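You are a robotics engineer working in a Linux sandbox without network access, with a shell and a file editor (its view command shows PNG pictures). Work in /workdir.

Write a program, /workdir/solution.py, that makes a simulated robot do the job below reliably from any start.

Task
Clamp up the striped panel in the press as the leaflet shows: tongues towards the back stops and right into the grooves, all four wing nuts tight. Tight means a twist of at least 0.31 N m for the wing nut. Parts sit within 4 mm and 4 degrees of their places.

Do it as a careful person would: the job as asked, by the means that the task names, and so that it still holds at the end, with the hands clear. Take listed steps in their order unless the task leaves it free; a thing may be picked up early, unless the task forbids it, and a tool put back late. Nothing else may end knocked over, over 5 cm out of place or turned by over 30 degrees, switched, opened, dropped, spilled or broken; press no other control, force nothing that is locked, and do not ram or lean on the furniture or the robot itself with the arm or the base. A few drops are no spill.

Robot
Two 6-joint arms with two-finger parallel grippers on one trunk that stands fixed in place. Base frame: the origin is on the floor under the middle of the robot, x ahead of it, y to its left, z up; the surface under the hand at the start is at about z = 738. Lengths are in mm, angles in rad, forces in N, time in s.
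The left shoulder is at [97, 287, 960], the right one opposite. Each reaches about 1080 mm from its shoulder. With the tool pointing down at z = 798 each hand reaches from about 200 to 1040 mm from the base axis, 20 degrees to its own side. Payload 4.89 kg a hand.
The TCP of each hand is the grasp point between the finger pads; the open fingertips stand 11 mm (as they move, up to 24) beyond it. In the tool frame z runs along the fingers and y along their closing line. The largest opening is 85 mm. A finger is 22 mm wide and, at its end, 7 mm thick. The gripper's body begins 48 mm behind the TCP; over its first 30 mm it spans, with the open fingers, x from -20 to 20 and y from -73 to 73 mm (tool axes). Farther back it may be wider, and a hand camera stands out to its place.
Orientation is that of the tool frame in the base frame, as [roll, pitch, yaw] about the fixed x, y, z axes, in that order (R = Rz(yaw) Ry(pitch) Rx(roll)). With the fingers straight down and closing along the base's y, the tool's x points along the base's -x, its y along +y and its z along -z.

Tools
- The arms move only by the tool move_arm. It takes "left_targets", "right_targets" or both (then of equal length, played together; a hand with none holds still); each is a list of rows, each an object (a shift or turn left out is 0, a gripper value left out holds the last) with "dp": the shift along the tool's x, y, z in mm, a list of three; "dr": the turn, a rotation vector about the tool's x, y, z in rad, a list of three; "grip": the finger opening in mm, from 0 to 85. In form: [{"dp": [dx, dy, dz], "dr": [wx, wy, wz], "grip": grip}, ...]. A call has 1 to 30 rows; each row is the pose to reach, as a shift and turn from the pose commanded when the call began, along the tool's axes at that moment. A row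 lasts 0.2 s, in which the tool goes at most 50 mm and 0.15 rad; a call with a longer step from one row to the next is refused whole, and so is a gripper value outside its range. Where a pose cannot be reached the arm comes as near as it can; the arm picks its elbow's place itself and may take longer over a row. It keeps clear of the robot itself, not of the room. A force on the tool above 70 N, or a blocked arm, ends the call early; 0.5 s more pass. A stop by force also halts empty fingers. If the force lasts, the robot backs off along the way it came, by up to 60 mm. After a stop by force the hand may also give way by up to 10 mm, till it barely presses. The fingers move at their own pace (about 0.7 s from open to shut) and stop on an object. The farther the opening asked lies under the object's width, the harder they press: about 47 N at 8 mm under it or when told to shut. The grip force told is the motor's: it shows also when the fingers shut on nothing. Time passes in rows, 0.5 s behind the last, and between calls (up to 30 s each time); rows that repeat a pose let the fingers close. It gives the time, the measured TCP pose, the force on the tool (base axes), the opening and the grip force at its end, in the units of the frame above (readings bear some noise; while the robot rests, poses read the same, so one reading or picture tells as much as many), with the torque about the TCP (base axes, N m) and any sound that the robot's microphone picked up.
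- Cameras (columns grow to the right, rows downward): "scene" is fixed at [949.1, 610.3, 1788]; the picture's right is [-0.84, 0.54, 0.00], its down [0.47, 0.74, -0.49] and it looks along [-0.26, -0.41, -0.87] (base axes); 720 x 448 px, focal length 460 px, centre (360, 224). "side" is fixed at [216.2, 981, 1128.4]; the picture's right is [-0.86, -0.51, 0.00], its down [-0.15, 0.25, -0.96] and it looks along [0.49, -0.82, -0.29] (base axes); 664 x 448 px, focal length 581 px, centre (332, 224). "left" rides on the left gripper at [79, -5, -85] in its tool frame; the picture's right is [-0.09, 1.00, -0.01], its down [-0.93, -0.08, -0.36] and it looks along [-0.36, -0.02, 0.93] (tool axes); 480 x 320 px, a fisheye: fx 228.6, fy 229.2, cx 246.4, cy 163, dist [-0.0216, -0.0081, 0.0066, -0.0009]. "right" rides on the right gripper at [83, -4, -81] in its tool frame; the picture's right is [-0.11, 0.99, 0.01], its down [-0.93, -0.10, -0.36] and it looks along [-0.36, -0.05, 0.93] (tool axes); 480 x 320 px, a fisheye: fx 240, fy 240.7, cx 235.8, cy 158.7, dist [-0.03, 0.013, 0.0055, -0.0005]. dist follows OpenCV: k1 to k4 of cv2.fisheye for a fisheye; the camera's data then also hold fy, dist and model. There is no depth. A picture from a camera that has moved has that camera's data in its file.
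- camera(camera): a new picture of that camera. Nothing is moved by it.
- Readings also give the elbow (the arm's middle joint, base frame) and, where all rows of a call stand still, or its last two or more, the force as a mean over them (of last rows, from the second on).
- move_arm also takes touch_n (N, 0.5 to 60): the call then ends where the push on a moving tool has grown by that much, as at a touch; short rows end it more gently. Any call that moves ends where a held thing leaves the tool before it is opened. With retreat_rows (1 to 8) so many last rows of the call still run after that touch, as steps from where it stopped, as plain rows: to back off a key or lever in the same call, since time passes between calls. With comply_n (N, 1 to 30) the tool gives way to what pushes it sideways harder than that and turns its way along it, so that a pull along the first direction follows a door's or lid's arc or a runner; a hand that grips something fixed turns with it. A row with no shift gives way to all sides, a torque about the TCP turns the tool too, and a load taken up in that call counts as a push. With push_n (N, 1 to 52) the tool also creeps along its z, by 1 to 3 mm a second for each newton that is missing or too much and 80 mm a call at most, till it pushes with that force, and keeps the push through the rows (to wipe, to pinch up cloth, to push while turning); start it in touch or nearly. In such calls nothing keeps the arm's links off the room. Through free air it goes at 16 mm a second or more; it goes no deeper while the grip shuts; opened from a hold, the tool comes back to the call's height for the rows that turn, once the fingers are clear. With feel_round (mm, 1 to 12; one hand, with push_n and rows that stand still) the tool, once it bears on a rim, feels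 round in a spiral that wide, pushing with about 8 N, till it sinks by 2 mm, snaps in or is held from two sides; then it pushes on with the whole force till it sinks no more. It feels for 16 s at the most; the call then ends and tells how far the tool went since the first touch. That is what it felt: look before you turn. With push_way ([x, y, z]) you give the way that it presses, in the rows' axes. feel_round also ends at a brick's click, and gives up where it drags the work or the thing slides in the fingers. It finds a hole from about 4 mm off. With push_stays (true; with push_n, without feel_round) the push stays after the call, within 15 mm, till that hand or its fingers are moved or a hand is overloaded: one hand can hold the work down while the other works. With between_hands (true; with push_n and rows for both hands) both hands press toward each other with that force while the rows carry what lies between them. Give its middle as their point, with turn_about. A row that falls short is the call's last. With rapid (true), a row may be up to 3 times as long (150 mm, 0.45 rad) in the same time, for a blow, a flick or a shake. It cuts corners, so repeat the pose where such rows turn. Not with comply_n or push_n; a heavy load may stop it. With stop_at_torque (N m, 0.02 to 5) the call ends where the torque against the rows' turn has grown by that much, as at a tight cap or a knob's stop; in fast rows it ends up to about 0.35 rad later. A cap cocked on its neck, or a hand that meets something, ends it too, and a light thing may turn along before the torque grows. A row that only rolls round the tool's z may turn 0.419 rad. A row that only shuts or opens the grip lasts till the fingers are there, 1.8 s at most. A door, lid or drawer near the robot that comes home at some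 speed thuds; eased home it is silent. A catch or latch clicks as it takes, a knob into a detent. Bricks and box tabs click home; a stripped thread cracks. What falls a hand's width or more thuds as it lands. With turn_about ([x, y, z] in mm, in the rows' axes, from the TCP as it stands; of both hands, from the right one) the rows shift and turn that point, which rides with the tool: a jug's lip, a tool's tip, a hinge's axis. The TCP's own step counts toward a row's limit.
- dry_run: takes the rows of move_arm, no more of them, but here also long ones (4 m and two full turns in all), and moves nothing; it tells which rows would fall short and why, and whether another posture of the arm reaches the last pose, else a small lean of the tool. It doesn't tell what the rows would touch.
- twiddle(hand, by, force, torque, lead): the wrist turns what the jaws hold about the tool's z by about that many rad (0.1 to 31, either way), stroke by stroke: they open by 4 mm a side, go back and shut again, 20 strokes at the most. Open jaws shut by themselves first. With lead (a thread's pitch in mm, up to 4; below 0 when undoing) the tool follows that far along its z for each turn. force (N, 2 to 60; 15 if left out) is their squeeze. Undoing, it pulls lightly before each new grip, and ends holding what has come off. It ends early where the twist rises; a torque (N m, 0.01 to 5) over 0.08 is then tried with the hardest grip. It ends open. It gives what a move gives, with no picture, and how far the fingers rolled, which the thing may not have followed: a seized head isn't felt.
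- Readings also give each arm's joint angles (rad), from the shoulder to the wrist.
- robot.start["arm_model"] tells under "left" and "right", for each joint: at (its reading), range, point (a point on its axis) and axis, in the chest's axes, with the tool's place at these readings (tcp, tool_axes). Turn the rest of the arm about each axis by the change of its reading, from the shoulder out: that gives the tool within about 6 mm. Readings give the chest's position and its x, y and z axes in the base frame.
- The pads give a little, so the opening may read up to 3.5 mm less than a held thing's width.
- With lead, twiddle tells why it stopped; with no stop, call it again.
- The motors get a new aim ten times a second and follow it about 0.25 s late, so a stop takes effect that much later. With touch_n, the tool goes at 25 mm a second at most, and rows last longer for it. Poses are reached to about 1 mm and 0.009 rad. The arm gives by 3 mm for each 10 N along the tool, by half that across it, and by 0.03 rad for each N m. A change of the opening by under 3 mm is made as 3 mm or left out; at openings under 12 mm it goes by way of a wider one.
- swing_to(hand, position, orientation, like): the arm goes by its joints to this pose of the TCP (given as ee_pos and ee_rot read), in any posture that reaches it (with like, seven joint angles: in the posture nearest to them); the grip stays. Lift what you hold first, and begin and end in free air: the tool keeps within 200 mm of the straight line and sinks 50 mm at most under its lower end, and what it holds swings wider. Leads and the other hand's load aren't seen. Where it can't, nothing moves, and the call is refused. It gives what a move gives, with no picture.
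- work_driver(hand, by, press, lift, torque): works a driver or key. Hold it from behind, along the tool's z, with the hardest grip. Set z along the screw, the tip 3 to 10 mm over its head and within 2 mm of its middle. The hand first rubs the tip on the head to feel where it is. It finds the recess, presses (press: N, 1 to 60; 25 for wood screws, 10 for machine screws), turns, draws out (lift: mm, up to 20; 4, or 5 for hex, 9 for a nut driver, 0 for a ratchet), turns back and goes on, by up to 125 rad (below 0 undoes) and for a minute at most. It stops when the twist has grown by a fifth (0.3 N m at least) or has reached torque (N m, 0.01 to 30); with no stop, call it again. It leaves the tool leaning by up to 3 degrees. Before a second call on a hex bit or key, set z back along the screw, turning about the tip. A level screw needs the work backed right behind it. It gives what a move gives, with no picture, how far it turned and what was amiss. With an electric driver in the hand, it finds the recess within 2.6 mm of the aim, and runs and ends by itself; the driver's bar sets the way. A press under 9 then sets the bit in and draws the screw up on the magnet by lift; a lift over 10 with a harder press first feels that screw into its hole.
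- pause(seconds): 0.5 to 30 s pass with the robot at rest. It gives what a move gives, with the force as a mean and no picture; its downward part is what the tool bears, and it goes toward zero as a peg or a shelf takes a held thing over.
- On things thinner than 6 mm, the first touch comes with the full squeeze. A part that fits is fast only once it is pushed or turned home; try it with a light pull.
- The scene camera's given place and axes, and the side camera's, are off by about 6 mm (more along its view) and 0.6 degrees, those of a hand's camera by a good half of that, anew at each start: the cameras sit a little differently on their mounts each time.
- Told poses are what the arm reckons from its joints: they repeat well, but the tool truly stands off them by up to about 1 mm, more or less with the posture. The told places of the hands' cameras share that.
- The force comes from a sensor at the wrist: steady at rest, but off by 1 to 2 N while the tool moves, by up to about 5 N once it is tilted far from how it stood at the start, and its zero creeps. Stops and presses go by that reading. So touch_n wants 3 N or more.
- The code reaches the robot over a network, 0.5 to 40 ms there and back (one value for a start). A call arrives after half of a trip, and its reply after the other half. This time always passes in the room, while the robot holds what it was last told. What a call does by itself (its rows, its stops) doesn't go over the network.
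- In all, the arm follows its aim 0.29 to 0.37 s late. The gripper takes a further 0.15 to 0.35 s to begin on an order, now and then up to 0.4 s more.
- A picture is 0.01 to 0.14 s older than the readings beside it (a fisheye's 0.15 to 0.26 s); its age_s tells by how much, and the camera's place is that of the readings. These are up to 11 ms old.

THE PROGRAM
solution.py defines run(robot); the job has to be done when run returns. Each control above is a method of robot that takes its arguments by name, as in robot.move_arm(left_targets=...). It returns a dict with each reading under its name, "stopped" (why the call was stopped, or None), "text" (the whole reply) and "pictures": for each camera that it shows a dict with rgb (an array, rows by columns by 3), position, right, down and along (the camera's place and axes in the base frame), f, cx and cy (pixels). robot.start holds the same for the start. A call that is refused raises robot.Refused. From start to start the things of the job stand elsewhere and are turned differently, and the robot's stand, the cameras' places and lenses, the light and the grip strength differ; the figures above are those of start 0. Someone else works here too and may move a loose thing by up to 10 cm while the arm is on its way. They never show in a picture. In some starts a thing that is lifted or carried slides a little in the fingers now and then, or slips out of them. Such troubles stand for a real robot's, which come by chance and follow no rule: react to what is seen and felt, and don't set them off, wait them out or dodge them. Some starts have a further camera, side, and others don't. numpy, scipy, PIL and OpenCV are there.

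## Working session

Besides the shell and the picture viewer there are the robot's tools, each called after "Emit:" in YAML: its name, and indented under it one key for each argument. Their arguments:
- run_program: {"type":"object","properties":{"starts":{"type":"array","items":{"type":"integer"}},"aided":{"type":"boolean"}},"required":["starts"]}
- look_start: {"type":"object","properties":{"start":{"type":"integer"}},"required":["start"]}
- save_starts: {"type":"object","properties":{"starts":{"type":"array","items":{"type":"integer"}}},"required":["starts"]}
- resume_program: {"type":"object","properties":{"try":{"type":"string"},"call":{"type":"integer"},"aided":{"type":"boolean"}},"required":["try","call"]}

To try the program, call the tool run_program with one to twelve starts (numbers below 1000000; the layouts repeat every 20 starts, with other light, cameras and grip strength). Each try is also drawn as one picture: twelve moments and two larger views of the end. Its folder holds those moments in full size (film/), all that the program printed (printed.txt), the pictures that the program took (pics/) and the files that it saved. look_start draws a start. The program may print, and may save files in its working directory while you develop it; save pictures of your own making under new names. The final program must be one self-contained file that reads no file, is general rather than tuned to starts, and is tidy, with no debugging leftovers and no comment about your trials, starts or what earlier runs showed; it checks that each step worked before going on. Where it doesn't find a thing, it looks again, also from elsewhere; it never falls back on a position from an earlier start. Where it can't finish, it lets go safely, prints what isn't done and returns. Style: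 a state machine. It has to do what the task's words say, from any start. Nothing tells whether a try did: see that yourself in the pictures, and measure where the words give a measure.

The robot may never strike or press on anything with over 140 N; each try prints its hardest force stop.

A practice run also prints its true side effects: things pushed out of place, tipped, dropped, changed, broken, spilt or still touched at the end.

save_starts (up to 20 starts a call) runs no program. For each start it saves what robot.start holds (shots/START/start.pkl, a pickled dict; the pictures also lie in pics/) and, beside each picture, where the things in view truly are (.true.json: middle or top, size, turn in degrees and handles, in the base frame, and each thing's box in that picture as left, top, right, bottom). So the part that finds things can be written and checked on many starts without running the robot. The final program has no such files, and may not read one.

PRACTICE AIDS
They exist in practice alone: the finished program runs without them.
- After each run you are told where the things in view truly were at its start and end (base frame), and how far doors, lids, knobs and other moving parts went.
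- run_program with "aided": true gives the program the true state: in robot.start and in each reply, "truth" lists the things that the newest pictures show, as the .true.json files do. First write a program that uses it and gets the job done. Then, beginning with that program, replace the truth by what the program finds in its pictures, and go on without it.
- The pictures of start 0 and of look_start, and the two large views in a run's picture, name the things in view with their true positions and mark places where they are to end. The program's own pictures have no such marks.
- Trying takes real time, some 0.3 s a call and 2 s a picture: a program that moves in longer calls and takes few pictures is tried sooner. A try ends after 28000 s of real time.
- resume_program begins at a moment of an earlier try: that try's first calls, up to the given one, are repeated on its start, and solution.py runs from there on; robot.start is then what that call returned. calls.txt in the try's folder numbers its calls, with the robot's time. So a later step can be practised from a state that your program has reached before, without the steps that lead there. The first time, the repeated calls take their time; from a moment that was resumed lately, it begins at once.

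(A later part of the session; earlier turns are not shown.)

```bash
cd /workdir && cat src/00_head.py src/10_vision.py src/20_things.py
```

```text
"""Clamps up the striped panel: five staves, two bars and four wing nuts go into the press.

Lengths are in mm and angles in rad. All seeing is done with the hands' cameras, which are first calibrated on the press.
"""
import functools
import itertools

import cv2
import numpy as np
from scipy import ndimage, optimize
from scipy.spatial.transform import Rotation

PI = np.pi
UP = np.array([0.0, 0.0, 1.0])
MOUNT_SPREAD = np.array([4.0, 4.0, 5.0, 0.01, 0.01, 0.01])
WORK_AREA = ((250.0, 1200.0), (-760.0, 800.0))
ROUGH_TABLE_HEIGHT = 738.0


class Mishap(Exception):
    """A step went wrong; it may succeed after a new look at the table."""


class Stuck(Exception):
    """The job cannot be finished."""
# ---------------------------------------------------------------- geometry

def turn(vector):
    return Rotation.from_rotvec(np.asarray(vector, float)).as_matrix()


def turn_z(angle):
    return turn([0.0, 0.0, angle])


def rotvec(matrix):
    return Rotation.from_matrix(matrix).as_rotvec()


def wrap(angle, period=2 * PI):
    return (angle + period / 2) % period - period / 2


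def unit(vectors):
    return vectors / (np.linalg.norm(vectors, axis=-1, keepdims=True) + 1e-12)


def ramp(values, none, full):
    return np.clip((values - none) / (full - none), 0.0, 1.0)


def dotted(corners, spacing):
    """Points along the straight ways from corner to corner."""
    corners = np.array(corners, float)
    return np.concatenate([np.linspace(start, end, int(np.linalg.norm(end - start) / spacing) + 2)
                           for start, end in zip(corners, corners[1:])])


def grid(xs, ys, zs):
    return np.stack(np.meshgrid(xs, ys, zs, indexing="ij"), -1).astype(float)


def square(place, reach):
    return [(middle - reach, middle + reach) for middle in place[:2]]


class View:
    """One picture of a hand's fisheye camera, with a correction of the camera's told place."""

    def __init__(self, picture, mount, table_tone):
        self.rgb = picture["rgb"].astype(np.float32)
        self.table_tone = table_tone
        self.told_place = np.array(picture["position"], float)
        left, _, right = np.linalg.svd(np.array([picture[k] for k in ("right", "down", "along")], float))
        self.told_axes = left @ right
        self.focal = np.array([picture["f"], picture["fy"]])
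        self.centre = np.array([picture["cx"], picture["cy"]]) - 0.5
        self.dist = np.array(picture["dist"], float)
        rows, cols = np.indices(self.rgb.shape[:2])
        self.usable = np.hypot((cols - self.centre[0]) / self.focal[0], (rows - self.centre[1]) / self.focal[1]) < 0.98
        self.usable[:2] = self.usable[-2:] = self.usable[:, :2] = self.usable[:, -2:] = False
        self.set_mount(mount)

    def set_mount(self, mount):
        self.place = self.told_place + mount[:3] @ self.told_axes
        self.axes = turn(mount[3:6]) @ self.told_axes

    def _stretch(self, angle):
        return np.polyval(np.r_[self.dist[::-1], 1.0], angle * angle)

    def project(self, points):
        local = (np.asarray(points, float) - self.place) @ self.axes.T
        radius = np.hypot(local[..., 0], local[..., 1]) + 1e-9
        angle = np.minimum(np.arctan2(radius, local[..., 2]), 1.6)
        return local[..., :2] * (angle * self._stretch(angle) / radius)[..., None] * self.focal + self.centre

    def sees(self, pixels):
        col = np.clip(np.rint(pixels[..., 0]).astype(int), 0, self.usable.shape[1] - 1)
        row = np.clip(np.rint(pixels[..., 1]).astype(int), 0, self.usable.shape[0] - 1)
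        return self.usable[row, col]

    def colours(self, pixels):
        flat = pixels.reshape(pixels.shape[0], -1, 2).astype(np.float32)
        found = cv2.remap(self.rgb, flat, None, cv2.INTER_LINEAR, borderMode=cv2.BORDER_REPLICATE)
        return found.reshape(pixels.shape[:-1] + (3,))

    def tones(self, pixels):
        """Lightness, redness and yellowness, as logarithms and against the table's."""
        red, green, blue = np.moveaxis(np.log(self.colours(pixels) + 3.0), -1, 0)
        return np.stack([green, red - green, green - blue], -1) - self.table_tone

    def hide(self, corners):
        """Marks the picture of the convex body with these corners as unusable."""
        blend = np.linspace(0, 1, 6)[:, None, None, None]
        pixels = self.project((corners[:, None] * blend + corners[None] * (1 - blend)).reshape(-1, 3))
        mask = self.usable.astype(np.uint8)
        cv2.fillConvexPoly(mask, cv2.convexHull(np.rint(pixels).astype(np.int32)), 0)
        self.usable = mask > 0


class Plan:
    """A level patch as seen from straight above, blended from views; the steepest view counts most."""

    def __init__(self, views, area, height, pixel):
        (x0, x1), (y0, y1) = area
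        self.pixel = pixel
        self.points = grid(np.arange(x0, x1, pixel), np.arange(y0, y1, pixel), [height])[:, :, 0]
        total, weights = 0.0, 1e-12
        for view in views:
            pixels = view.project(self.points)
            weight = view.sees(pixels) * unit(view.place - self.points)[..., 2] ** 12
            total, weights = total + view.tones(pixels) * weight[..., None], weights + weight
        self.tones = (total / weights[..., None]).astype(np.float32)
        self.seen = weights > 1e-4

    def offsets(self, reach):
        """The x and y of the cells of a filter kernel."""
        cells = int(reach / self.pixel) + 1
        return np.mgrid[-cells:cells + 1, -cells:cells + 1] * self.pixel

    @staticmethod
    def contrast(values, inside, around):
        """At each cell, the mean of the values under one kernel less that under another."""
        return cv2.filter2D(values, -1, (inside / inside.sum() - around / around.sum()).astype(np.float32))

    def peaks(self, score, least):
        """The cells that score best within 20 mm round them, the best first."""
        rows, cols = np.nonzero((score > least) & (score == ndimage.maximum_filter(score, int(40 / self.pixel))))
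        return sorted(zip(rows, cols), key=lambda cell: -score[cell])[:30]

    def largest_patch(self, mask):
        """The outline of the largest patch of the mask, in mm."""
        mask = cv2.morphologyEx((mask & self.seen).astype(np.uint8), cv2.MORPH_OPEN, np.ones((5, 5)))
        outlines = cv2.findContours(mask, cv2.RETR_EXTERNAL, cv2.CHAIN_APPROX_NONE)[0]
        cols, rows = max(outlines, key=cv2.contourArea, default=np.zeros((1, 1, 2), int))[:, 0].T
        return self.points[rows, cols, :2].astype(np.float32)


class Shape:
    """Boxes, upright posts and level rings at nominal size, which give the edges that a camera can see."""

    def __init__(self, boxes=(), posts=(), rings=(), lines=None, spacing=5.0):
        self.boxes = np.array(boxes, float).reshape(-1, 2, 3)
        self.posts = list(posts)
        self.spacing = spacing
        if lines is None:
            lines = [line for box in self.boxes for line in self.box_edges(box)]
        pieces = [self._line(*line) for line in lines] + [self._ring(*ring) for ring in rings]
        self.points, self.tangents = (np.concatenate(part) for part in zip(*pieces))
        cores = [((x - .7 * r, y - .7 * r, low), (x + .7 * r, y + .7 * r, high - .5)) for x, y, r, low, high in self.posts]
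        self.solids = np.concatenate([self.boxes, np.array(cores, float).reshape(-1, 2, 3)])

    @staticmethod
    def box_edges(box):
        corners = list(itertools.product(*np.transpose(box)))
        return [(corners[i], corners[i | bit]) for i in range(8) for bit in (1, 2, 4) if not i & bit]

    def _line(self, start, end):
        start, end = np.array(start, float), np.array(end, float)
        length = np.linalg.norm(end - start)
        count = int(max(length / self.spacing, min(length / 2.5, 12))) if length > 6 else 0
        share = np.linspace(2.0, length - 2.0, count)[:, None] / max(length, 1.0)
        return start + (end - start) * share, np.tile(unit(end - start), (count, 1))

    @staticmethod
    def _ring(x, y, z, radius):
        angle = np.linspace(0, 2 * PI, 20, endpoint=False)
        out = np.c_[np.cos(angle), np.sin(angle), 0 * angle]
        return [x, y, z] + radius * out, np.cross(UP, out)

    def outline(self, eye):
        """Edge points and their directions, with the posts' flanks as seen from the eye."""
        pieces = [(self.points, self.tangents)]
        for x, y, radius, low, high in self.posts:
            towards = eye[:2] - [x, y]
            if np.linalg.norm(towards) > 2 * radius:
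                for sign in (-1, 1):
                    angle = np.arctan2(towards[1], towards[0]) + sign * np.arccos(radius / np.linalg.norm(towards))
                    flank = [x + radius * np.cos(angle), y + radius * np.sin(angle)]
                    pieces.append(self._line(flank + [low], flank + [high]))
        return (np.concatenate(part) for part in zip(*pieces))

    def blocks(self, points, eye):
        """Tells for each point whether the shape stands between it and the eye."""
        way = (eye - points)[:, None, None, :]
        reach = (self.solids + np.array([[0.05], [-0.05]]) - points[:, None, None, :]) / np.where(abs(way) < 1e-9, 1e-9, way)
        enter, leave = reach.min(2).max(2), reach.max(2).min(2)
        return ((np.maximum(enter, 0) < np.minimum(leave, 1))).any(1)


class Body:
    """A shape at a place, turned and scaled."""

    def __init__(self, shape, place, axes, scale):
        self.shape, self.place, self.axes, self.scale = shape, np.array(place, float), axes, scale

    @property
    def yaw(self):
        return float(np.arctan2(self.axes[1, 0], self.axes[0, 0]))

    @property
    def corners(self):
        return self.world([corner for box in self.shape.solids for corner in itertools.product(*box.T)])

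    @property
    def middle(self):
        return self.world((self.shape.solids[:, 0].min(0) + self.shape.solids[:, 1].max(0)) / 2)

    @property
    def tilt(self):
        return float(np.arccos(np.clip(self.axes[2, 2], -1, 1)))

    def world(self, points):
        return self.place + self.scale * np.asarray(points, float) @ self.axes.T

    def local(self, points):
        return (np.asarray(points, float) - self.place) @ self.axes / self.scale

    def blocks(self, points, eye):
        return self.shape.blocks(self.local(points), self.local(eye))

    def distance(self, points):
        """How near the points come to the body; below zero inside it."""
        low, high = self.shape.solids[:, 0], self.shape.solids[:, 1]
        outside = abs(self.local(points).reshape(-1, 1, 3) - (low + high) / 2) - (high - low) / 2
        return self.scale * float(np.min(np.linalg.norm(np.maximum(outside, 0), axis=2) + np.minimum(outside.max(2), 0)))

    def surface(self):
        """Points along the edges of the body's solids."""
        edges = [edge for box in self.shape.solids for edge in Shape.box_edges(box)]
        return self.world(np.concatenate([dotted(edge, 5.0) for edge in edges]))

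    def turned(self, roll=0.0, pitch=0.0, yaw=0.0):
        return self.moved(np.array([0.0, 0.0, 0.0, roll, pitch, yaw, 0.0]))

    def shifted(self, x=0.0, y=0.0, z=0.0):
        return self.moved(np.array([x, y, z, 0.0, 0.0, 0.0, 0.0]))

    def moved(self, change):
        """The body shifted and turned along its own axes, and scaled, by the seven numbers given."""
        return Body(self.shape, self.place + self.axes @ change[:3], self.axes @ turn(change[3:6]), self.scale + change[6])


def clearance(points, bodies):
    return min((body.distance(points) for body in bodies), default=np.inf)


# ---------------------------------------------------------------- fitting shapes to the edges in pictures

class EdgeMatch:
    """Pairs the edge points of a body that a view should show with the picture's edges near them."""

    STEP = 0.5

    def __init__(self, view, body, reach, others=()):
        self.view = view
        eye = body.local(view.place)
        points, tangents = body.shape.outline(eye)
        pixels = view.project(body.world(points))
        along = view.project(body.world(points + tangents)) - pixels
        keep = view.sees(pixels) & ~body.shape.blocks(points, eye) & (np.linalg.norm(along, axis=1) > 0.15)
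        for other in others:
            keep &= ~other.blocks(body.world(points), view.place)
        points, pixels, along = points[keep], pixels[keep], along[keep]
        stride = np.linalg.norm(along, axis=1) * body.shape.spacing
        along = unit(along)
        normals = along[:, ::-1] * [1, -1]
        room = self._room(pixels, along, normals, stride)
        keep = room > 3.0
        self.points, self.normals = points[keep], normals[keep]
        self.offsets, self.weights = np.zeros((2, int(keep.sum())))
        if keep.any():
            self._search(pixels[keep], along[keep], np.minimum(reach, np.maximum(room[keep] / 2, reach - 2.0)), reach)
        self.targets = pixels[keep] + self.normals * self.offsets[:, None]

    @staticmethod
    def _room(pixels, along, normals, stride):
        """How far each point lies from the next edge that runs beside it; edges close together blur into one."""
        apart = pixels[None] - pixels[:, None]
        across = abs(np.einsum("ijk,ik->ij", apart, normals))
        ahead = abs(np.einsum("ijk,ik->ij", apart, along))
        beside = (abs(along @ along.T) > 0.97) & (ahead < 0.6 * stride[:, None]) & (across > 0.35)
        return np.where(beside, across, 99.0).min(1, initial=99.0)

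    def _search(self, pixels, along, limit, reach):
        steps = np.arange(-reach - 2, reach + 2.01, self.STEP)
        grid = (pixels[:, None, None] + self.normals[:, None, None] * steps[None, :, None, None]
                + along[:, None, None] * np.linspace(-1.5, 1.5, 4)[None, None, :, None])
        profile = np.sqrt(self.view.colours(grid).mean(2) + 10.0)
        slope = np.linalg.norm(ndimage.gaussian_filter1d(profile, 1.4, axis=1, order=1), axis=2) / self.STEP
        before, here, after = slope[:, :-2], slope[:, 1:-1], slope[:, 2:]
        steps = steps[1:-1]
        peak = (here > before) & (here >= after) & (abs(steps) <= limit[:, None]) & self.view.sees(grid[:, 1:-1, 1])
        merit = np.where(peak, here * np.exp(-0.5 * (steps / (0.8 * reach)) ** 2), 0.0)
        pick = np.arange(len(pixels)), merit.argmax(1)
        curve = np.minimum(before[pick] - 2 * here[pick] + after[pick], -1e-9)
        self.offsets = steps[pick[1]] + self.STEP * np.clip(0.5 * (before[pick] - after[pick]) / curve, -1, 1)
        self.weights = np.where(merit[pick] > 0, np.clip((here[pick] - 0.12) / 0.3, 0.0, 1.0), 0.0)

    def errors(self, body):
        return ((self.view.project(body.world(self.points)) - self.targets) * self.normals).sum(1)


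def refine(errors, weights, start, spread, softness):
    """A few robust Gauss-Newton steps; spread tells how far each number may stray from zero (0: held)."""
    values, free = start.copy(), np.flatnonzero(spread)
    for _ in range(3):
        base = errors(values)
        slopes = np.stack([(errors(values + 1e-4 * spread[i] * np.eye(len(values))[i]) - base) * 1e4 for i in free], 1)
< truncated lines 330-428 >
...            for tilt, roll in ((2.147, 0), (PI / 2, 0), (PI / 2, 0.34), (PI / 2, -0.34))]
PLAIN_STAVE = stick_shape(STAVE_WIDTH, STAVE_HEIGHT)
TONGUED_STAVE = stick_shape(STAVE_WIDTH, STAVE_HEIGHT, tongue=True)
BAR = stick_shape(BAR_WIDTH, BAR_HEIGHT, holes=True)
LEAFLET, LEAFLET_LEAN = Shape([((0.0, -200.0, 0.0), (70.0, 200.0, 282.0))]), 0.43


# ---------------------------------------------------------------- finding things in pictures

def best_fit(guesses, views, spread, reaches, others=()):
    """The best of the fits that begin at the guesses; the earlier ones win a close call."""
    fits = [fit(guess, views, spread, reaches, others) for guess in guesses]
    return fits[np.argmax([support - 0.003 * rank for rank, (_, support) in enumerate(fits)])]


def steepest(views, place, count):
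    """The views that look most steeply down on a place."""
    showing = [view for view in views if view.sees(view.project(place))]
    return sorted(showing, key=lambda view: -unit(view.place - place)[2])[:count]


def find_press(view, floor):
    """The press in one picture from above, roughly, or None."""
    plan = Plan([view], WORK_AREA, floor + RAIL_TOP / 2, 2.5)
    redness = ndimage.gaussian_filter(plan.tones[..., 1], 1.2)
    below = plan.seen & (np.linalg.norm(plan.points[..., :2] - view.place[:2], axis=2) < 400)
    centre, sides, angle = cv2.minAreaRect(plan.largest_patch(below & (redness < np.median(redness[below]) - 0.13)))
    if min(sides) < 200 or max(sides) > 350:
        return None
    guesses = [Body(PRESS, [centre[0] - 4, centre[1] - shift, floor], turn_z(wrap(np.radians(angle), PI / 2)), scale)
               for scale in (0.94, 1.0, 1.06) for shift in (3, 10, 17, 24)]
    return best_fit(guesses, [view], [20, 20, 0, 0, 0, 0.1, 0.08], (8, 5, 3, 2))[0]


def find_leaflet(views, press):
    """The leaning face of the leaflet that stands behind the press, or None."""
    plan = Plan(views, WORK_AREA, press.place[2], 3.0)
    lightness, redness, yellowness = np.moveaxis(plan.tones, -1, 0)
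    behind = (abs(press.local(plan.points)[..., :2] - [260, 0]) < [120, 480]).all(-1)
    outline = plan.largest_patch(ndimage.binary_closing((lightness > 0.35) & (redness + yellowness < 0.15) & behind,
                                                        np.ones((1, 41))))
    hull = cv2.approxPolyDP(cv2.convexHull(outline), 6, True)[:, 0]
    edges = np.roll(hull, -1, axis=0) - hull
    front = np.argmin(edges @ press.axes[:2, 1])
    axes = turn_z(np.arctan2(edges[front, 0], -edges[front, 1]))
    depth, across = ((outline - hull[front]) @ axes[:2, :2]).T
    foot = across[depth < 12]
    if np.ptp(foot) < 150:
        return None
    middle = np.r_[hull[front], press.place[2]] + axes[:, 1] * (foot.min() + foot.max()) / 2
    return Body(LEAFLET, middle, axes @ turn([0.0, LEAFLET_LEAN, 0.0]), (np.ptp(foot) + 8) / 400)


def stick_likeness(tones):
    """How much the tones look like those of a bar, a walnut stave and a pine stave, from 0 to 1."""
    lightness, redness, yellowness = np.moveaxis(tones, -1, 0)
    red_excess = np.exp(lightness) * (np.exp(redness) - 1)
    return {"bar": ramp(redness, 0.38, 0.52) * np.maximum(ramp(red_excess, 0.45, 0.75), ramp(redness, 0.9, 1.2)),
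            "walnut": ramp(redness, 0.05, 0.22) * ramp(redness, 0.62, 0.48) * ramp(lightness, 0.45, 0.22)
            * ramp(lightness, -0.9, -0.55),
            "pine": ramp(lightness, 0.18, 0.42) * ramp(redness + yellowness, 0.0, 0.1)}


def find_sticks(views, area, floor, scale):
    """The staves and bars that lie level at the height floor, as (clearness, kind, body), the clearest first."""
    plan = Plan(views, area, floor + STAVE_HEIGHT * scale, 3.5)
    likeness = stick_likeness(plan.tones)
    layers = np.stack(list(likeness.values()), -1).astype(np.float32)
    x, y = plan.offsets(HALF_LENGTH * scale + 15)
    yaws, scores = np.radians(np.arange(-90, 90, 3)), []
    for yaw in yaws:
        outside = np.maximum(abs(x * np.cos(yaw) + y * np.sin(yaw)) - HALF_LENGTH * scale,
                             abs(y * np.cos(yaw) - x * np.sin(yaw)) - STAVE_WIDTH / 2 * scale)
        scores.append(plan.contrast(layers, outside < 0, (outside > 3) & (outside < 15)))
    found = []
    for kind, score in zip(likeness, np.moveaxis(np.array(scores), -1, 0)):
        while (best := score.max()) > 0.35:
            index, row, col = np.unravel_index(score.argmax(), score.shape)
            place = np.r_[plan.points[row, col, :2], floor]
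            body = Body(BAR if kind == "bar" else PLAIN_STAVE, place, turn_z(yaws[index]), scale)
            score[:, (abs(body.local(plan.points))[..., :2] < [HALF_LENGTH + 15, 26]).all(-1)] = 0
            body, support = best_fit([body.shifted(shift) for shift in (0, -6, 6)], steepest(views, body.place, 3),
                                     [5, 3, 0, 0, 0, 0.03, 0], (3, 2))
            found.append((best * support, kind, body))
    return sorted((entry for entry in found if entry[0] > 0.2), key=lambda entry: -entry[0])


def resting_nut(place, attitude, yaw, scale):
    """A nut that lies in one of its stable attitudes, with its middle over a place on some level face."""
    axes = turn_z(yaw) @ attitude
    foot = place - scale * np.r_[axes[:2, 2] * WING_HEIGHT / 2, (NUT_CORNERS @ axes[2]).min()]
    return Body(NUT, foot, axes, scale)


def find_standing_nuts(views, area, floor, scale, attitude=UPRIGHT):
    """The nuts that stand at the height floor, as (clearness, body): each a light ring round a dark bore."""
    if attitude is UPRIGHT:
        top, crest = HUB_HEIGHT, [(14, 1, WING_HEIGHT), (17, 1, WING_HEIGHT)]
    else:
        top, crest = WING_HEIGHT, [(14, 1, 6), (18, 1, 11.5)]
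    crests = (grid([-1, 1], [-1, 1], [1]) * crest).reshape(-1, 3)
    plan = Plan(views, area, floor + top * scale, 1.25)
    blue = plan.tones[..., 0] - plan.tones[..., 2]
    x, y = plan.offsets(15 * scale) / scale
    radius = np.hypot(x, y)
    ring = (radius > 5.2) & (radius < 8.2)
    contrasts = [plan.contrast(blue, ring & (side > 0.7 * radius), radius < 2.5) for side in (x, y, -x, -y)]
    contrasts.append(2 * plan.contrast(blue, ring, (radius > 11) & (radius < 14)))
    score = np.min(contrasts, axis=0) * ndimage.minimum_filter(plan.seen, 15)
    found = []
    for cell in plan.peaks(score, 0.18):
        place = np.r_[plan.points[cell][:2], floor]
        turned = [resting_nut(place, attitude, yaw, scale) for yaw in np.radians(np.arange(0, 180, 3))]
        points = np.array([body.world(crests) for body in turned])
        shine = sum(view.tones(view.project(points))[..., 0].mean(1) for view in steepest(views, place, 3))
        found.append((score[cell], turned[np.argmax(shine)]))
    return found


def find_lying_nuts(views, area, floor, scale):
    """The nuts that lie on their side at the height floor, as (clearness, body): each two light wings and a hub."""
    plan = Plan(views, area, floor + HUB_RADIUS * scale, 2.0)
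    blue = plan.tones[..., 0] - plan.tones[..., 2]
    offsets = plan.offsets(30 * scale) / scale
    yaws, scores = np.arange(24) * PI / 12, []
    for yaw in yaws:
        x, y = np.tensordot(turn_z(-yaw)[:2, :2], offsets, 1)
        spots = np.array([np.hypot(x - 14.5, y + 3), np.hypot(x + 14.5, y + 3), np.hypot(x, y - 3)])
        around = (spots.min(0) > 9) & ((abs(x) > 14) | (abs(y - 5) > 8))
        scores.append(np.min([plan.contrast(blue, spot < 4.5, around & (spot < 14)) for spot in spots], axis=0))
    ring = abs(np.hypot(*offsets) - 28) < 2
    unrest = np.subtract(*(ndimage.percentile_filter(blue, share, footprint=ring) for share in (85, 15)))
    score = (2 * np.max(scores, axis=0) - 1.5 * unrest) * ndimage.minimum_filter(plan.seen, 23)
    return [(score[cell], resting_nut(np.r_[plan.points[cell][:2], floor], ON_ITS_SIDE[1],
                                      yaws[np.argmax([layer[cell] for layer in scores])], scale))
            for cell in plan.peaks(score, 0.18)]


class NutMatch:
    """Tells what share of all that stands out near a place is explained by a nut whose faces are each of one colour."""

    def __init__(self, views, place):
        self.patches = []
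        for view in steepest(views, place, 3):
            middle = view.project(place)
            radius = int(36 * view.focal[0] / np.linalg.norm(view.place - place))
            pixels = np.rint(middle) + np.moveaxis(np.mgrid[-radius:radius + 1, -radius:radius + 1][::-1], 0, -1)
            ground = cv2.medianBlur(view.rgb.astype(np.uint8), 2 * int(0.7 * radius) + 1)
            ground = cv2.remap(ground, pixels.astype(np.float32), None, cv2.INTER_NEAREST)
            used = view.sees(pixels) & (np.linalg.norm(pixels - middle, axis=2) < radius)
            colours = np.log(view.colours(pixels)[used] + 40.0)
            oddness = np.sum((colours - np.log(ground[used] + 40.0)) ** 2, axis=1)
            self.patches.append((view, pixels[0, 0], used, colours, oddness))

    def share(self, nut):
        shares = []
        for view, origin, used, colours, oddness in self.patches:
            eye, labels = nut.local(view.place), np.zeros(used.shape, np.uint8)
            corners = np.rint((view.project(nut.world(NUT_CORNERS)) - origin) * 16).astype(np.int32)
            for label, (face, outwards) in enumerate(NUT_FACES[::1 if eye[0] > 0 else -1], 1):
                if (eye - NUT_CORNERS[face[0]]) @ outwards > 0:
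                    cv2.fillConvexPoly(labels, corners[face], label, shift=4)
            covered = labels[used] > 0
            labels, colours = labels[used][covered], colours[covered]
            even = sum(np.bincount(labels, channel) ** 2 / np.maximum(np.bincount(labels), 1) for channel in colours.T)
            shares.append((oddness[covered].sum() - np.sum(colours ** 2) + even.sum()) / oddness.sum())
        return sum(shares) / max(len(shares), 1)

    def fit(self, guess):
        """Slides and turns a nut until it fits best; gives it with its share.

        A standing nut is not turned, for its wings' shadows show more than they do.
        """
        def moved(change):
            spin = turn_z(change[2] / 15 if 0.5 < guess.tilt < 3 else 0.0)
            place = guess.middle + [*change[:2], 0] + spin @ (guess.place - guess.middle)
            return Body(NUT, place, spin @ guess.axes, guess.scale)

        best = optimize.minimize(lambda change: -self.share(moved(change)), np.zeros(3), method="Nelder-Mead",
                                 options={"initial_simplex": 2.5 * np.eye(4, 3), "xatol": 0.15, "fatol": 0.01})
        return moved(best.x), -best.fun


def identify_nut(views, place, scale):
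    """The nut that lies near a place on a level face, in whatever attitude, and how well it fits."""
    area, floor = square(place, 32), place[2]
    rings = [found for attitude in (UPRIGHT, UPSIDE_DOWN)
             for found in find_standing_nuts(views, area, floor, scale, attitude)[:1]]
    clearness, standing = max(rings, key=lambda found: found[0], default=(0.0, None))
    if clearness > 0.8:
        return standing, NutMatch(views, standing.middle).share(standing)
    guesses = [body for _, body in rings]
    if (lying := find_lying_nuts(views, area, floor, scale)) or not rings:
        middle = next((body.middle for clearness, body in lying if clearness > 0.5), place)
        guesses += [resting_nut(np.r_[middle[:2], floor], attitude, yaw, scale)
                    for attitude in ON_ITS_SIDE for yaw in np.arange(8) * PI / 4]
    return max(map(NutMatch(views, place + UP * HUB_HEIGHT).fit, guesses), key=lambda found: found[1])


def find_nuts(views, area, floor, scale):
    """The nuts that lie at the height floor, as (clearness, kind, body)."""
    found = []
    for clearness, guess in find_standing_nuts(views, area, floor, scale) + find_lying_nuts(views, area, floor, scale):
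        body, share = identify_nut(views, np.r_[guess.middle[:2], floor], scale)
        found.append((np.sqrt(clearness) * share, "nut", body))
    return found


def find_fallen_nut(views, press):
    """A nut on the panel or a bar, as if it stood upright, or None; it shows as a grey patch among the warm colours."""
    top = BED + STAVE_HEIGHT
    plan = Plan(views, square(press.place, 180), press.world([0, 0, top + 10])[2], 1.0)
    warmth = ndimage.gaussian_filter(plan.tones[..., 1:].sum(-1), 1.0)
    glaring = (plan.tones + views[0].table_tone)[..., :2].sum(-1) > np.log(238)
    panel = (abs(press.local(plan.points)[..., :2] - [STOP_X - 2.5 * STAVE_WIDTH, 0]) < [72, 124]).all(-1)
    grey = panel & ~glaring & (warmth < 0.6 * np.median(warmth[panel]))
    centre, sides, angle = cv2.minAreaRect(plan.largest_patch(ndimage.binary_closing(grey, iterations=3)))
    if not 15 < max(sides) < 60:
        return None
    on_bar = abs(abs(press.local([*centre, 0])[1]) - RAIL_Y) < BAR_WIDTH / 2
    floor = press.world([0, 0, top + on_bar * BAR_HEIGHT])[2]
    lying = resting_nut(np.r_[centre, floor], UPRIGHT, np.radians(angle) + PI / 2 * np.argmax(sides), press.scale)
    standing = find_standing_nuts(views, square(centre, 25), floor, press.scale)
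    return next((nut for clearness, nut in standing if clearness > 0.6), lying)


def lengthwise_tone(view, stave, y, z, others):
    """The middling tone along a line that runs the length of a stave; not a number where too little of it shows."""
    points = stave.world(grid(np.arange(-120, 121, 3), [y], [z]).reshape(-1, 3))
    pixels = view.project(points)
    shown = view.sees(pixels)
    for other in others:
        shown &= ~other.blocks(points, view.place)
    return np.median(view.tones(pixels)[shown], axis=0) if shown.sum() >= 10 else np.full(3, np.nan)


def tongue_sign(view, stave, side, others):
    """From straight above: how much wood colour lies beside an edge, against that of the top (a tongue gives over 0.4)."""
    tones = np.array([lengthwise_tone(view, stave, side * y, z, others) for y, z in ((19.0, 13.0), (10.0, STAVE_HEIGHT))])
    warmth = np.exp(tones[:, 0]) * (np.exp(tones[:, 1]) - np.exp(-tones[:, 2]))
    return float(warmth[0] / warmth[1])


def groove_sign(view, stave, side, others):
    """From the side: the most by which an edge darkens upwards; a plain edge gives about 0, a groove over 0.2."""
    heights = np.arange(5, 16.1, 0.5)
    lightness = np.array([lengthwise_tone(view, stave, side * STAVE_WIDTH / 2, z, others)[0] for z in heights])
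    return float(np.max(np.maximum.accumulate(lightness) - lightness))


def end_shortfall(view, stave):
    """From above: by how much the wood stops short of the body's end at the fence, where the press's green begins."""
    shortfalls = np.arange(-6, 30, 0.25)
    points = stave.world(grid(shortfalls - HALF_LENGTH, np.arange(-6, 13), [STAVE_HEIGHT])[:, :, 0])
    redness = np.median(view.tones(view.project(points))[..., 1], axis=1)
    return shortfalls[np.argmax(ndimage.gaussian_filter1d(redness, 5, order=1))]
```

```bash
cd /workdir && sed -n 300,335p src/10_vision.py; sed -n 1,70p src/20_things.py; cat src/30_hand.py
```

```text
    """A few robust Gauss-Newton steps; spread tells how far each number may stray from zero (0: held)."""
    values, free = start.copy(), np.flatnonzero(spread)
    for _ in range(3):
        base = errors(values)
        slopes = np.stack([(errors(values + 1e-4 * spread[i] * np.eye(len(values))[i]) - base) * 1e4 for i in free], 1)
        trust = weights / (1 + (base / softness) ** 2) ** 2
        normal = slopes.T @ (slopes * trust[:, None]) + np.eye(len(free))
        values[free] -= spread[free] * np.linalg.solve(normal, slopes.T @ (base * trust) + values[free] / spread[free])
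    return values


def fit(body, views, spread, reaches=(8, 5, 3, 2), others=(), mount=None):
    """Fits a body to the views; gives it with the share of its edges that the pictures bear out.

    With a mount, that correction of the camera's place is fitted too, and changed in place.
    """
    values = np.r_[np.zeros(7), np.zeros(6) if mount is None else mount]
    spread = np.r_[spread, np.zeros(6) if mount is None else MOUNT_SPREAD]

    def errors(trial):
        if mount is not None:
            mount[:] = trial[7:]
            for view in views:
                view.set_mount(mount)
        moved = body.moved(trial)
        return np.concatenate([match.errors(moved) for match in matches])

    support = 0.0
    for reach in reaches:
        matches = [EdgeMatch(view, body.moved(values), reach, others) for view in views]
        weights = np.concatenate([match.weights for match in matches] + [[]])
        if np.count_nonzero(weights) < 10:
            return body, 0.0
        values = refine(errors, weights, values, spread, reach / 2)
        support = float(np.mean((weights > 0.1) & (abs(errors(values)) < 1.0)))
    return body.moved(values), support


# ---------------------------------------------------------------- the things of the job, at nominal size

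RAIL_Y, RAIL_TOP, STOP_X, FENCE_Y, FENCE_END, STUD_X, STUD_TOP = 80.0, 34.4, 85.8, 130.4, -64.2, 112.4, 85.0
PLATE, BED = 5.5, 36.0  # the top of the press's plate, and the height at which the staves bear on the rails
HALF_LENGTH, STAVE_WIDTH, STAVE_HEIGHT, TONGUE, BAR_WIDTH, BAR_HEIGHT = 130.0, 32.0, 20.0, 5.0, 30.0, 22.0
HUB_RADIUS, HUB_HEIGHT, BORE_RADIUS, WING_SPAN, WING_TIP_HEIGHT, WING_HEIGHT = 9.5, 12.0, 3.75, 42.4, 16.0, 23.0


def rectangle(x0, x1, y0, y1, z):
    corners = [(x0, y0, z), (x0, y1, z), (x1, y1, z), (x1, y0, z)]
    return list(zip(corners, corners[1:] + corners[:1]))


def press_shape():
    """The origin lies on the table between the studs, x points to the back stops and y to the side fence."""
    boxes = [((-129.0, -119.6, 0.0), (129.7, 139.4, PLATE)), ((FENCE_END, FENCE_Y, PLATE), (85.0, 139.0, 49.0))]
    for y in (-RAIL_Y, RAIL_Y):
        boxes += [((-126.7, y - 14.5, PLATE), (127.9, y + 14.5, RAIL_TOP)),
                  ((STOP_X, y - 14.5, RAIL_TOP), (97.4, y + 14.5, 50.1))]
    label = rectangle(-122.8, -102.1, -45.3, 45.3, PLATE + 0.2)
    studs = list(itertools.product((-STUD_X, STUD_X), (-RAIL_Y, RAIL_Y)))
    return Shape(boxes, [(x, y, 3.6, RAIL_TOP, STUD_TOP) for x, y in studs], [(x, y, STUD_TOP, 3.6) for x, y in studs],
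                 label + [line for box in boxes for line in Shape.box_edges(box)])


def stick_shape(width, height, tongue=False, holes=False):
    """A stave or a bar: the origin lies under its middle, x runs along it and the tongue points along y."""
    boxes = [((-HALF_LENGTH, -width / 2, 0.0), (HALF_LENGTH, width / 2, height))]
    lines = rectangle(-HALF_LENGTH, HALF_LENGTH, -width / 2, width / 2, height)
    if tongue:
        boxes.append(((-HALF_LENGTH, width / 2, 7.0), (HALF_LENGTH, width / 2 + TONGUE, 13.0)))
        lines.append(((-HALF_LENGTH, width / 2 + TONGUE, 13.0), boxes[1][1]))
    return Shape(boxes, rings=[(x, 0.0, height, 4.6) for x in (-STUD_X, STUD_X) if holes], lines=lines)


def nut_shape():
    """The origin lies under the hub, and the wings stand along x."""
    wings = [((9.0, -2.35, 6.0), (20.5, 2.35, 22.5)), ((-20.5, -2.35, 6.0), (-9.0, 2.35, 22.5))]
    crests = [((side * 10.5, y, WING_HEIGHT), (side * 20.0, y, WING_HEIGHT)) for side in (-1, 1) for y in (-2.35, 2.35)]
    return Shape(wings, [(0.0, 0.0, HUB_RADIUS, 0.0, HUB_HEIGHT)],
                 [(0.0, 0.0, HUB_HEIGHT, radius) for radius in (HUB_RADIUS, BORE_RADIUS)], crests, spacing=2.0)


def nut_mesh():
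    """The corners of a nut, and its faces from one wing to the other as (corner numbers, outward direction)."""
    def prism(low, high):
        first, count, middle = len(corners), len(low), (low + high).mean(0) / 2
        corners.extend([*low, *high])
        sides = [[i, (i + 1) % count, (i + 1) % count + count, i + count] for i in range(count)]
        for face in (first + np.array(face) for face in [*sides, range(count), range(count, 2 * count)]):
            a, b, c = (corners[i] for i in face[:3])
            yield face, np.cross(b - a, c - a) * np.sign(np.cross(b - a, c - a) @ (a - middle))

    corners = []
    circle = np.array([turn_z(angle)[0] for angle in np.arange(14) * PI / 7])
    wing = np.array([(9, 0, 4.5), (13, 0, 4.5), (21.3, 0, 16), (20.5, 0, 21), (18, 0, 23), (12, 0, 23), (8, 0, 14)])
    wings = [list(prism(wing * [side, 1, 1] - [0, 2.35, 0], wing * [side, 1, 1] + [0, 2.35, 0])) for side in (-1, 1)]
    hub, bore = (list(prism(circle * radius, circle * radius + UP * HUB_HEIGHT)) for radius in (HUB_RADIUS, BORE_RADIUS))
    return np.array(corners), wings[0] + bore[-2:] + hub + bore[-2:] + wings[1]


PRESS, NUT = press_shape(), nut_shape()
NUT_CORNERS, NUT_FACES = nut_mesh()
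UPRIGHT, UPSIDE_DOWN = np.eye(3), turn([PI, 0, 0])
ON_ITS_SIDE = [turn([tilt, 0, 0]) @ turn_z(roll)
               for tilt, roll in ((2.147, 0), (PI / 2, 0), (PI / 2, 0.34), (PI / 2, -0.34))]
PLAIN_STAVE = stick_shape(STAVE_WIDTH, STAVE_HEIGHT)
TONGUED_STAVE = stick_shape(STAVE_WIDTH, STAVE_HEIGHT, tongue=True)


# ---------------------------------------------------------------- hands

FINGER_HALF_WIDTH, FINGER_THICKNESS, WIDE_OPEN = 11.0, 12.5, 85.0


def pointing_down(yaw, lean=0.0):
    """Tool axes with the camera behind the direction yaw; lean tips the fingers towards that direction."""
    return turn_z(yaw) @ turn([0.0, -lean, 0.0]) @ np.diag([-1.0, 1.0, -1.0])


def fingertip(gap):
    """How far the fingertips stand beyond the TCP at this opening."""
    return np.sqrt(57.5 ** 2 - (gap / 2 - 5.7) ** 2) - 33.3


def finger_hulls(gap, margin):
    """Corners of convex bodies that hold the fingers and their links, in tool axes."""
    tip, inner = fingertip(gap) + margin, gap / 2 - margin
    pad = [(inner, tip), (gap / 2 + 8 + margin, tip), (gap / 2 + 15 + margin, tip - 40), (inner, tip - 40)]
    links = [(inner, tip - 40), (gap / 2 + 32 + margin, tip - 44), (80, -95), (0, -95), (0, -72)]
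    return [np.array([(x, side * y, z) for x in (-half - margin, half + margin) for y, z in section])
            for side in (-1, 1) for half, section in ((FINGER_HALF_WIDTH, pad), (20, links))]


@functools.lru_cache
def gripper_surface(gap):
    """Points on the outside of the fingers, the camera and the wrist, in tool axes."""
    tip, inner = fingertip(gap), gap / 2
    finger = [(FINGER_HALF_WIDTH, inner, tip), (FINGER_HALF_WIDTH, inner + 7, tip),
              (FINGER_HALF_WIDTH, inner + FINGER_THICKNESS, tip - 19), (14, inner + 14, tip - 35),
              (14, inner + 30, tip - 45), (14, inner + 32.5, tip - 51), (20, 73, -75)]
    fingers = dotted(finger, 3.0)[:, None] * grid(np.linspace(-1, 1, 5), [-1, 1], [1]).reshape(-1, 3)
    around = np.array([turn_z(angle)[0] for angle in np.arange(0, 2 * PI, 0.35)])
    wrist = np.concatenate([around * radius - UP * back for back, radius in ((80, 40), (130, 45), (200, 55), (280, 55))])
    camera = [80, -4, -85] + 30 * unit(grid(*[np.linspace(-1, 1, 4)] * 3).reshape(-1, 3))
    return np.concatenate([fingers.reshape(-1, 3), wrist, camera])


class Hand:
    """One arm with its gripper and camera. Poses are in the base frame."""

    BASE, SIDE_OFFSET, WRIST_OFFSET, TOOL_LENGTH, ARM_LENGTH, WRIST_RANGE = (60.0, 420.0), 134.0, 100.0, 242.0, 817.0, 2.85

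    def __init__(self, robot, name):
        self.robot, self.name = robot, name
        self.side = 1 if name == "left" else -1
        self.base = np.array(robot.start["chest position"]) + [self.BASE[0], self.side * self.BASE[1], 0.0]
        self.mount, self.table_tone = np.zeros(6), np.zeros(3)
        self.sight = 0.0  # how far from the fingers the camera sees along a stave that they hold
        self.press = None  # the press, where this arm reckons it to be
        self.part = self.load = None  # the part in the fingers, and its body in tool axes
        self.note(robot.start)
        self.aim, self.aim_axes = self.place, self.axes

    def note(self, reply):
        self.place = np.array(reply[f"{self.name}_ee_pos"], float)
        self.axes = Rotation.from_euler("xyz", reply[f"{self.name}_ee_rot"]).as_matrix()
        self.force = np.array(reply[f"{self.name}_force"], float)
        self.torque = np.array(reply[f"{self.name}_ft_torque"], float)
        self.gap = float(reply[f"{self.name}_finger_gap"])

    def distance(self, place, axes):
        """How far the hand stands off a pose; a hundredth of a radian counts as a millimetre."""
        return np.linalg.norm(self.place - place) + 100 * np.linalg.norm(rotvec(self.axes.T @ axes))

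    def heading(self, place, axes=None):
        """The direction in which the arm stretches for this pose; the wrist's range is centred on it."""
        wrist = np.asarray(place) - self.base - (0 if axes is None else self.TOOL_LENGTH * axes[:, 2])
        return np.arctan2(wrist[1], wrist[0]) + self.side * np.arcsin(min(self.SIDE_OFFSET / np.hypot(*wrist[:2]), 1.0))

    def wrist(self, place, axes):
        """How far the end of the forearm lies ahead of the shoulder and above it, for this pose."""
        ahead, across = turn_z(self.heading(place, axes)).T[:2]
        wrist = place - self.base - self.TOOL_LENGTH * axes[:, 2] - self.WRIST_OFFSET * unit(np.cross(axes[:, 2], across))
        return wrist @ ahead, wrist[2]

    def spare_reach(self, place, axes):
        """By how much the arm could stretch beyond this pose."""
        return self.ARM_LENGTH - np.hypot(*self.wrist(place, axes))

    def wrist_turn(self, place, axes):
        """How far the wrist is wound back, against the sense of tightening, from the middle of its range."""
        return self.yaw_and_lean(place, axes)[0] - self.heading(place, axes)

    def reaches(self, place, axes, lift=0.0):
        """Whether the arm gets to this pose with its forearm well up, and from there straight up by lift."""
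        return (min(self.spare_reach(place + UP * rise, axes) for rise in (0.0, lift)) > 8
                and abs(self.wrist_turn(place, axes)) < self.WRIST_RANGE
                and self.base[2] + self.wrist(place, axes)[1] > place[2] + 85)

    def within_reach(self, place, axes):
        """The pose, drawn in towards the shoulder as far as the arm's length demands."""
        inwards = -turn_z(self.heading(place, axes))[:, 0]
        return place + inwards * 1.2 * max(8 - self.spare_reach(place, axes), 0.0), axes

    def yaw_and_lean(self, place, axes):
        sine = np.cross(-UP, axes[:, 2])
        lean = unit(sine) * np.arctan2(np.linalg.norm(sine), -axes[2, 2])
        upright = turn(-lean) @ axes
        heading = self.heading(place, axes)
        return heading + wrap(np.arctan2(-upright[1, 0], -upright[0, 0]) - heading), lean

    def path(self, start, end, step=46.0, roll=0.128):
        """Poses, a row apart, along the straight way between two poses; the wrist keeps within its range."""
        (yaw0, lean0), (yaw1, lean1) = self.yaw_and_lean(*start), self.yaw_and_lean(*end)
        angle = np.hypot(yaw1 - yaw0, np.linalg.norm(lean1 - lean0))
        count = max(1, int(np.ceil(max(np.linalg.norm(end[0] - start[0]) / step, angle / roll))))
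        return [(start[0] + (end[0] - start[0]) * share,
                 turn(lean0 + (lean1 - lean0) * share) @ pointing_down(yaw0 + (yaw1 - yaw0) * share))
                for share in np.arange(1, count + 1) / count]

    def play(self, poses, grip=None, **options):
        """Runs the poses as rows; gives why the arm stopped early, or None."""
        for first in range(0, len(poses), 30):
            chunk = poses[first:first + 30]
            rows = [{"dp": ((place - self.aim) @ self.aim_axes).tolist(), "dr": rotvec(self.aim_axes.T @ axes).tolist()}
                    for place, axes in chunk]
            if grip is not None:
                rows[0]["grip"] = float(grip)
            reply = self.robot.move_arm(**{f"{self.name}_targets": rows}, **options)
            self.note(reply)
            short = self.distance(*chunk[-1]) > (5 if "out of reach" in reply["text"] else 60)
            if stopped := reply["stopped"] or ("out of reach" if short else None):
                self.aim, self.aim_axes = self.place, self.axes
                if "row's line" in stopped:
                    self.aim_axes = min(chunk, key=lambda pose: np.linalg.norm(pose[0] - self.place))[1]
                return stopped
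            self.aim, self.aim_axes = chunk[-1]
        return None

    def attempt(self, place=None, axes=None, via=(), step=46.0, roll=0.128, rest=0, **options):
        """Goes through the poses in via to a pose and stands there for so many rows; gives why it stopped, or None."""
        end = (self.aim if place is None else np.array(place, float), self.aim_axes if axes is None else axes)
        stations = [(self.aim, self.aim_axes), *via, end]
        poses = [pose for start, stop in zip(stations, stations[1:]) for pose in self.path(start, stop, step, roll)]
        stopped = self.play(poses + [end] * rest, **options)
        if self.part and (self.gap < 10 or "left the tool" in (stopped or "")):
            kind, self.part, self.load = self.part.kind, None, None
            raise Mishap(f"the {kind} slipped out of the fingers")
        return stopped

    def move(self, *pose, **options):
        if stopped := self.attempt(*pose, **options):
            raise Mishap(f"the {self.name} arm was stopped: {stopped}")

    def feel(self, way, force, step=2.0):
        """Goes along a way until something pushes back with this force; tells whether it did."""
        return self.attempt(self.aim + way, step=step, touch_n=force) is not None

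    def roll(self, angle, pace, rest=0, **options):
        """Turns about the tool's own z, by the pace in each row; tells whether a torque stopped it."""
        count = int(abs(angle) / pace) + 1
        shares = np.minimum(np.arange(1, count + rest + 1) / count, 1.0)
        stopped = self.play([(self.aim, self.aim_axes @ turn_z(angle * share)) for share in shares], **options) or ""
        if stopped and "torque grew" not in stopped and "left the tool" not in stopped:
            raise Mishap(f"the {self.name} arm was stopped: {stopped}")
        return "torque grew" in stopped

    def feel_round(self, radius):
        """Presses down lightly and searches in a spiral until the load sinks into place."""
        self.note(self.robot.move_arm(**{f"{self.name}_targets": [{}, {}]}, push_n=6, feel_round=radius,
                                      push_way=(-UP @ self.aim_axes).tolist()))
        self.aim, self.aim_axes = self.place, self.axes

    def rise(self, height, **options):
        self.move(*self.within_reach(self.aim + UP * height, self.aim_axes), **options)

    def release(self, opening):
        self.part = self.load = None
        self.attempt(grip=min(opening, WIDE_OPEN))

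    def hold(self, body):
        """Notes where the body in the fingers is now."""
        self.load = Body(body.shape, (body.place - self.place) @ self.axes, self.axes.T @ body.axes, body.scale)

    def held_body(self):
        return Body(self.load.shape, self.place + self.axes @ self.load.place, self.axes @ self.load.axes, self.load.scale)

    def outside(self, gap):
        """Points on the hand and its load, in tool axes."""
        return np.concatenate([gripper_surface(round(gap))] + ([self.load.surface()] if self.load else []))

    def look(self):
        """A picture with the fingers masked out; the arm should have come to rest."""
        reply = self.robot.camera(camera=self.name)
        view = View(reply["pictures"][self.name], self.mount, self.table_tone)
        line = grid(np.arange(130), [0], [6]).reshape(-1, 3)
        self.sight = line[view.sees(view.project(self.place + line @ self.axes.T)), 0].max()
        for corners in finger_hulls(self.gap, 1.5 if self.mount.any() else 6.0):
            view.hide(self.place + corners @ self.axes.T)
        return view


def tool_pose(load, body):
    """The pose of the tool that brings a load, given in tool axes, to where the body is."""
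    axes = body.axes @ load.axes.T
    return body.place - axes @ load.place, axes
```

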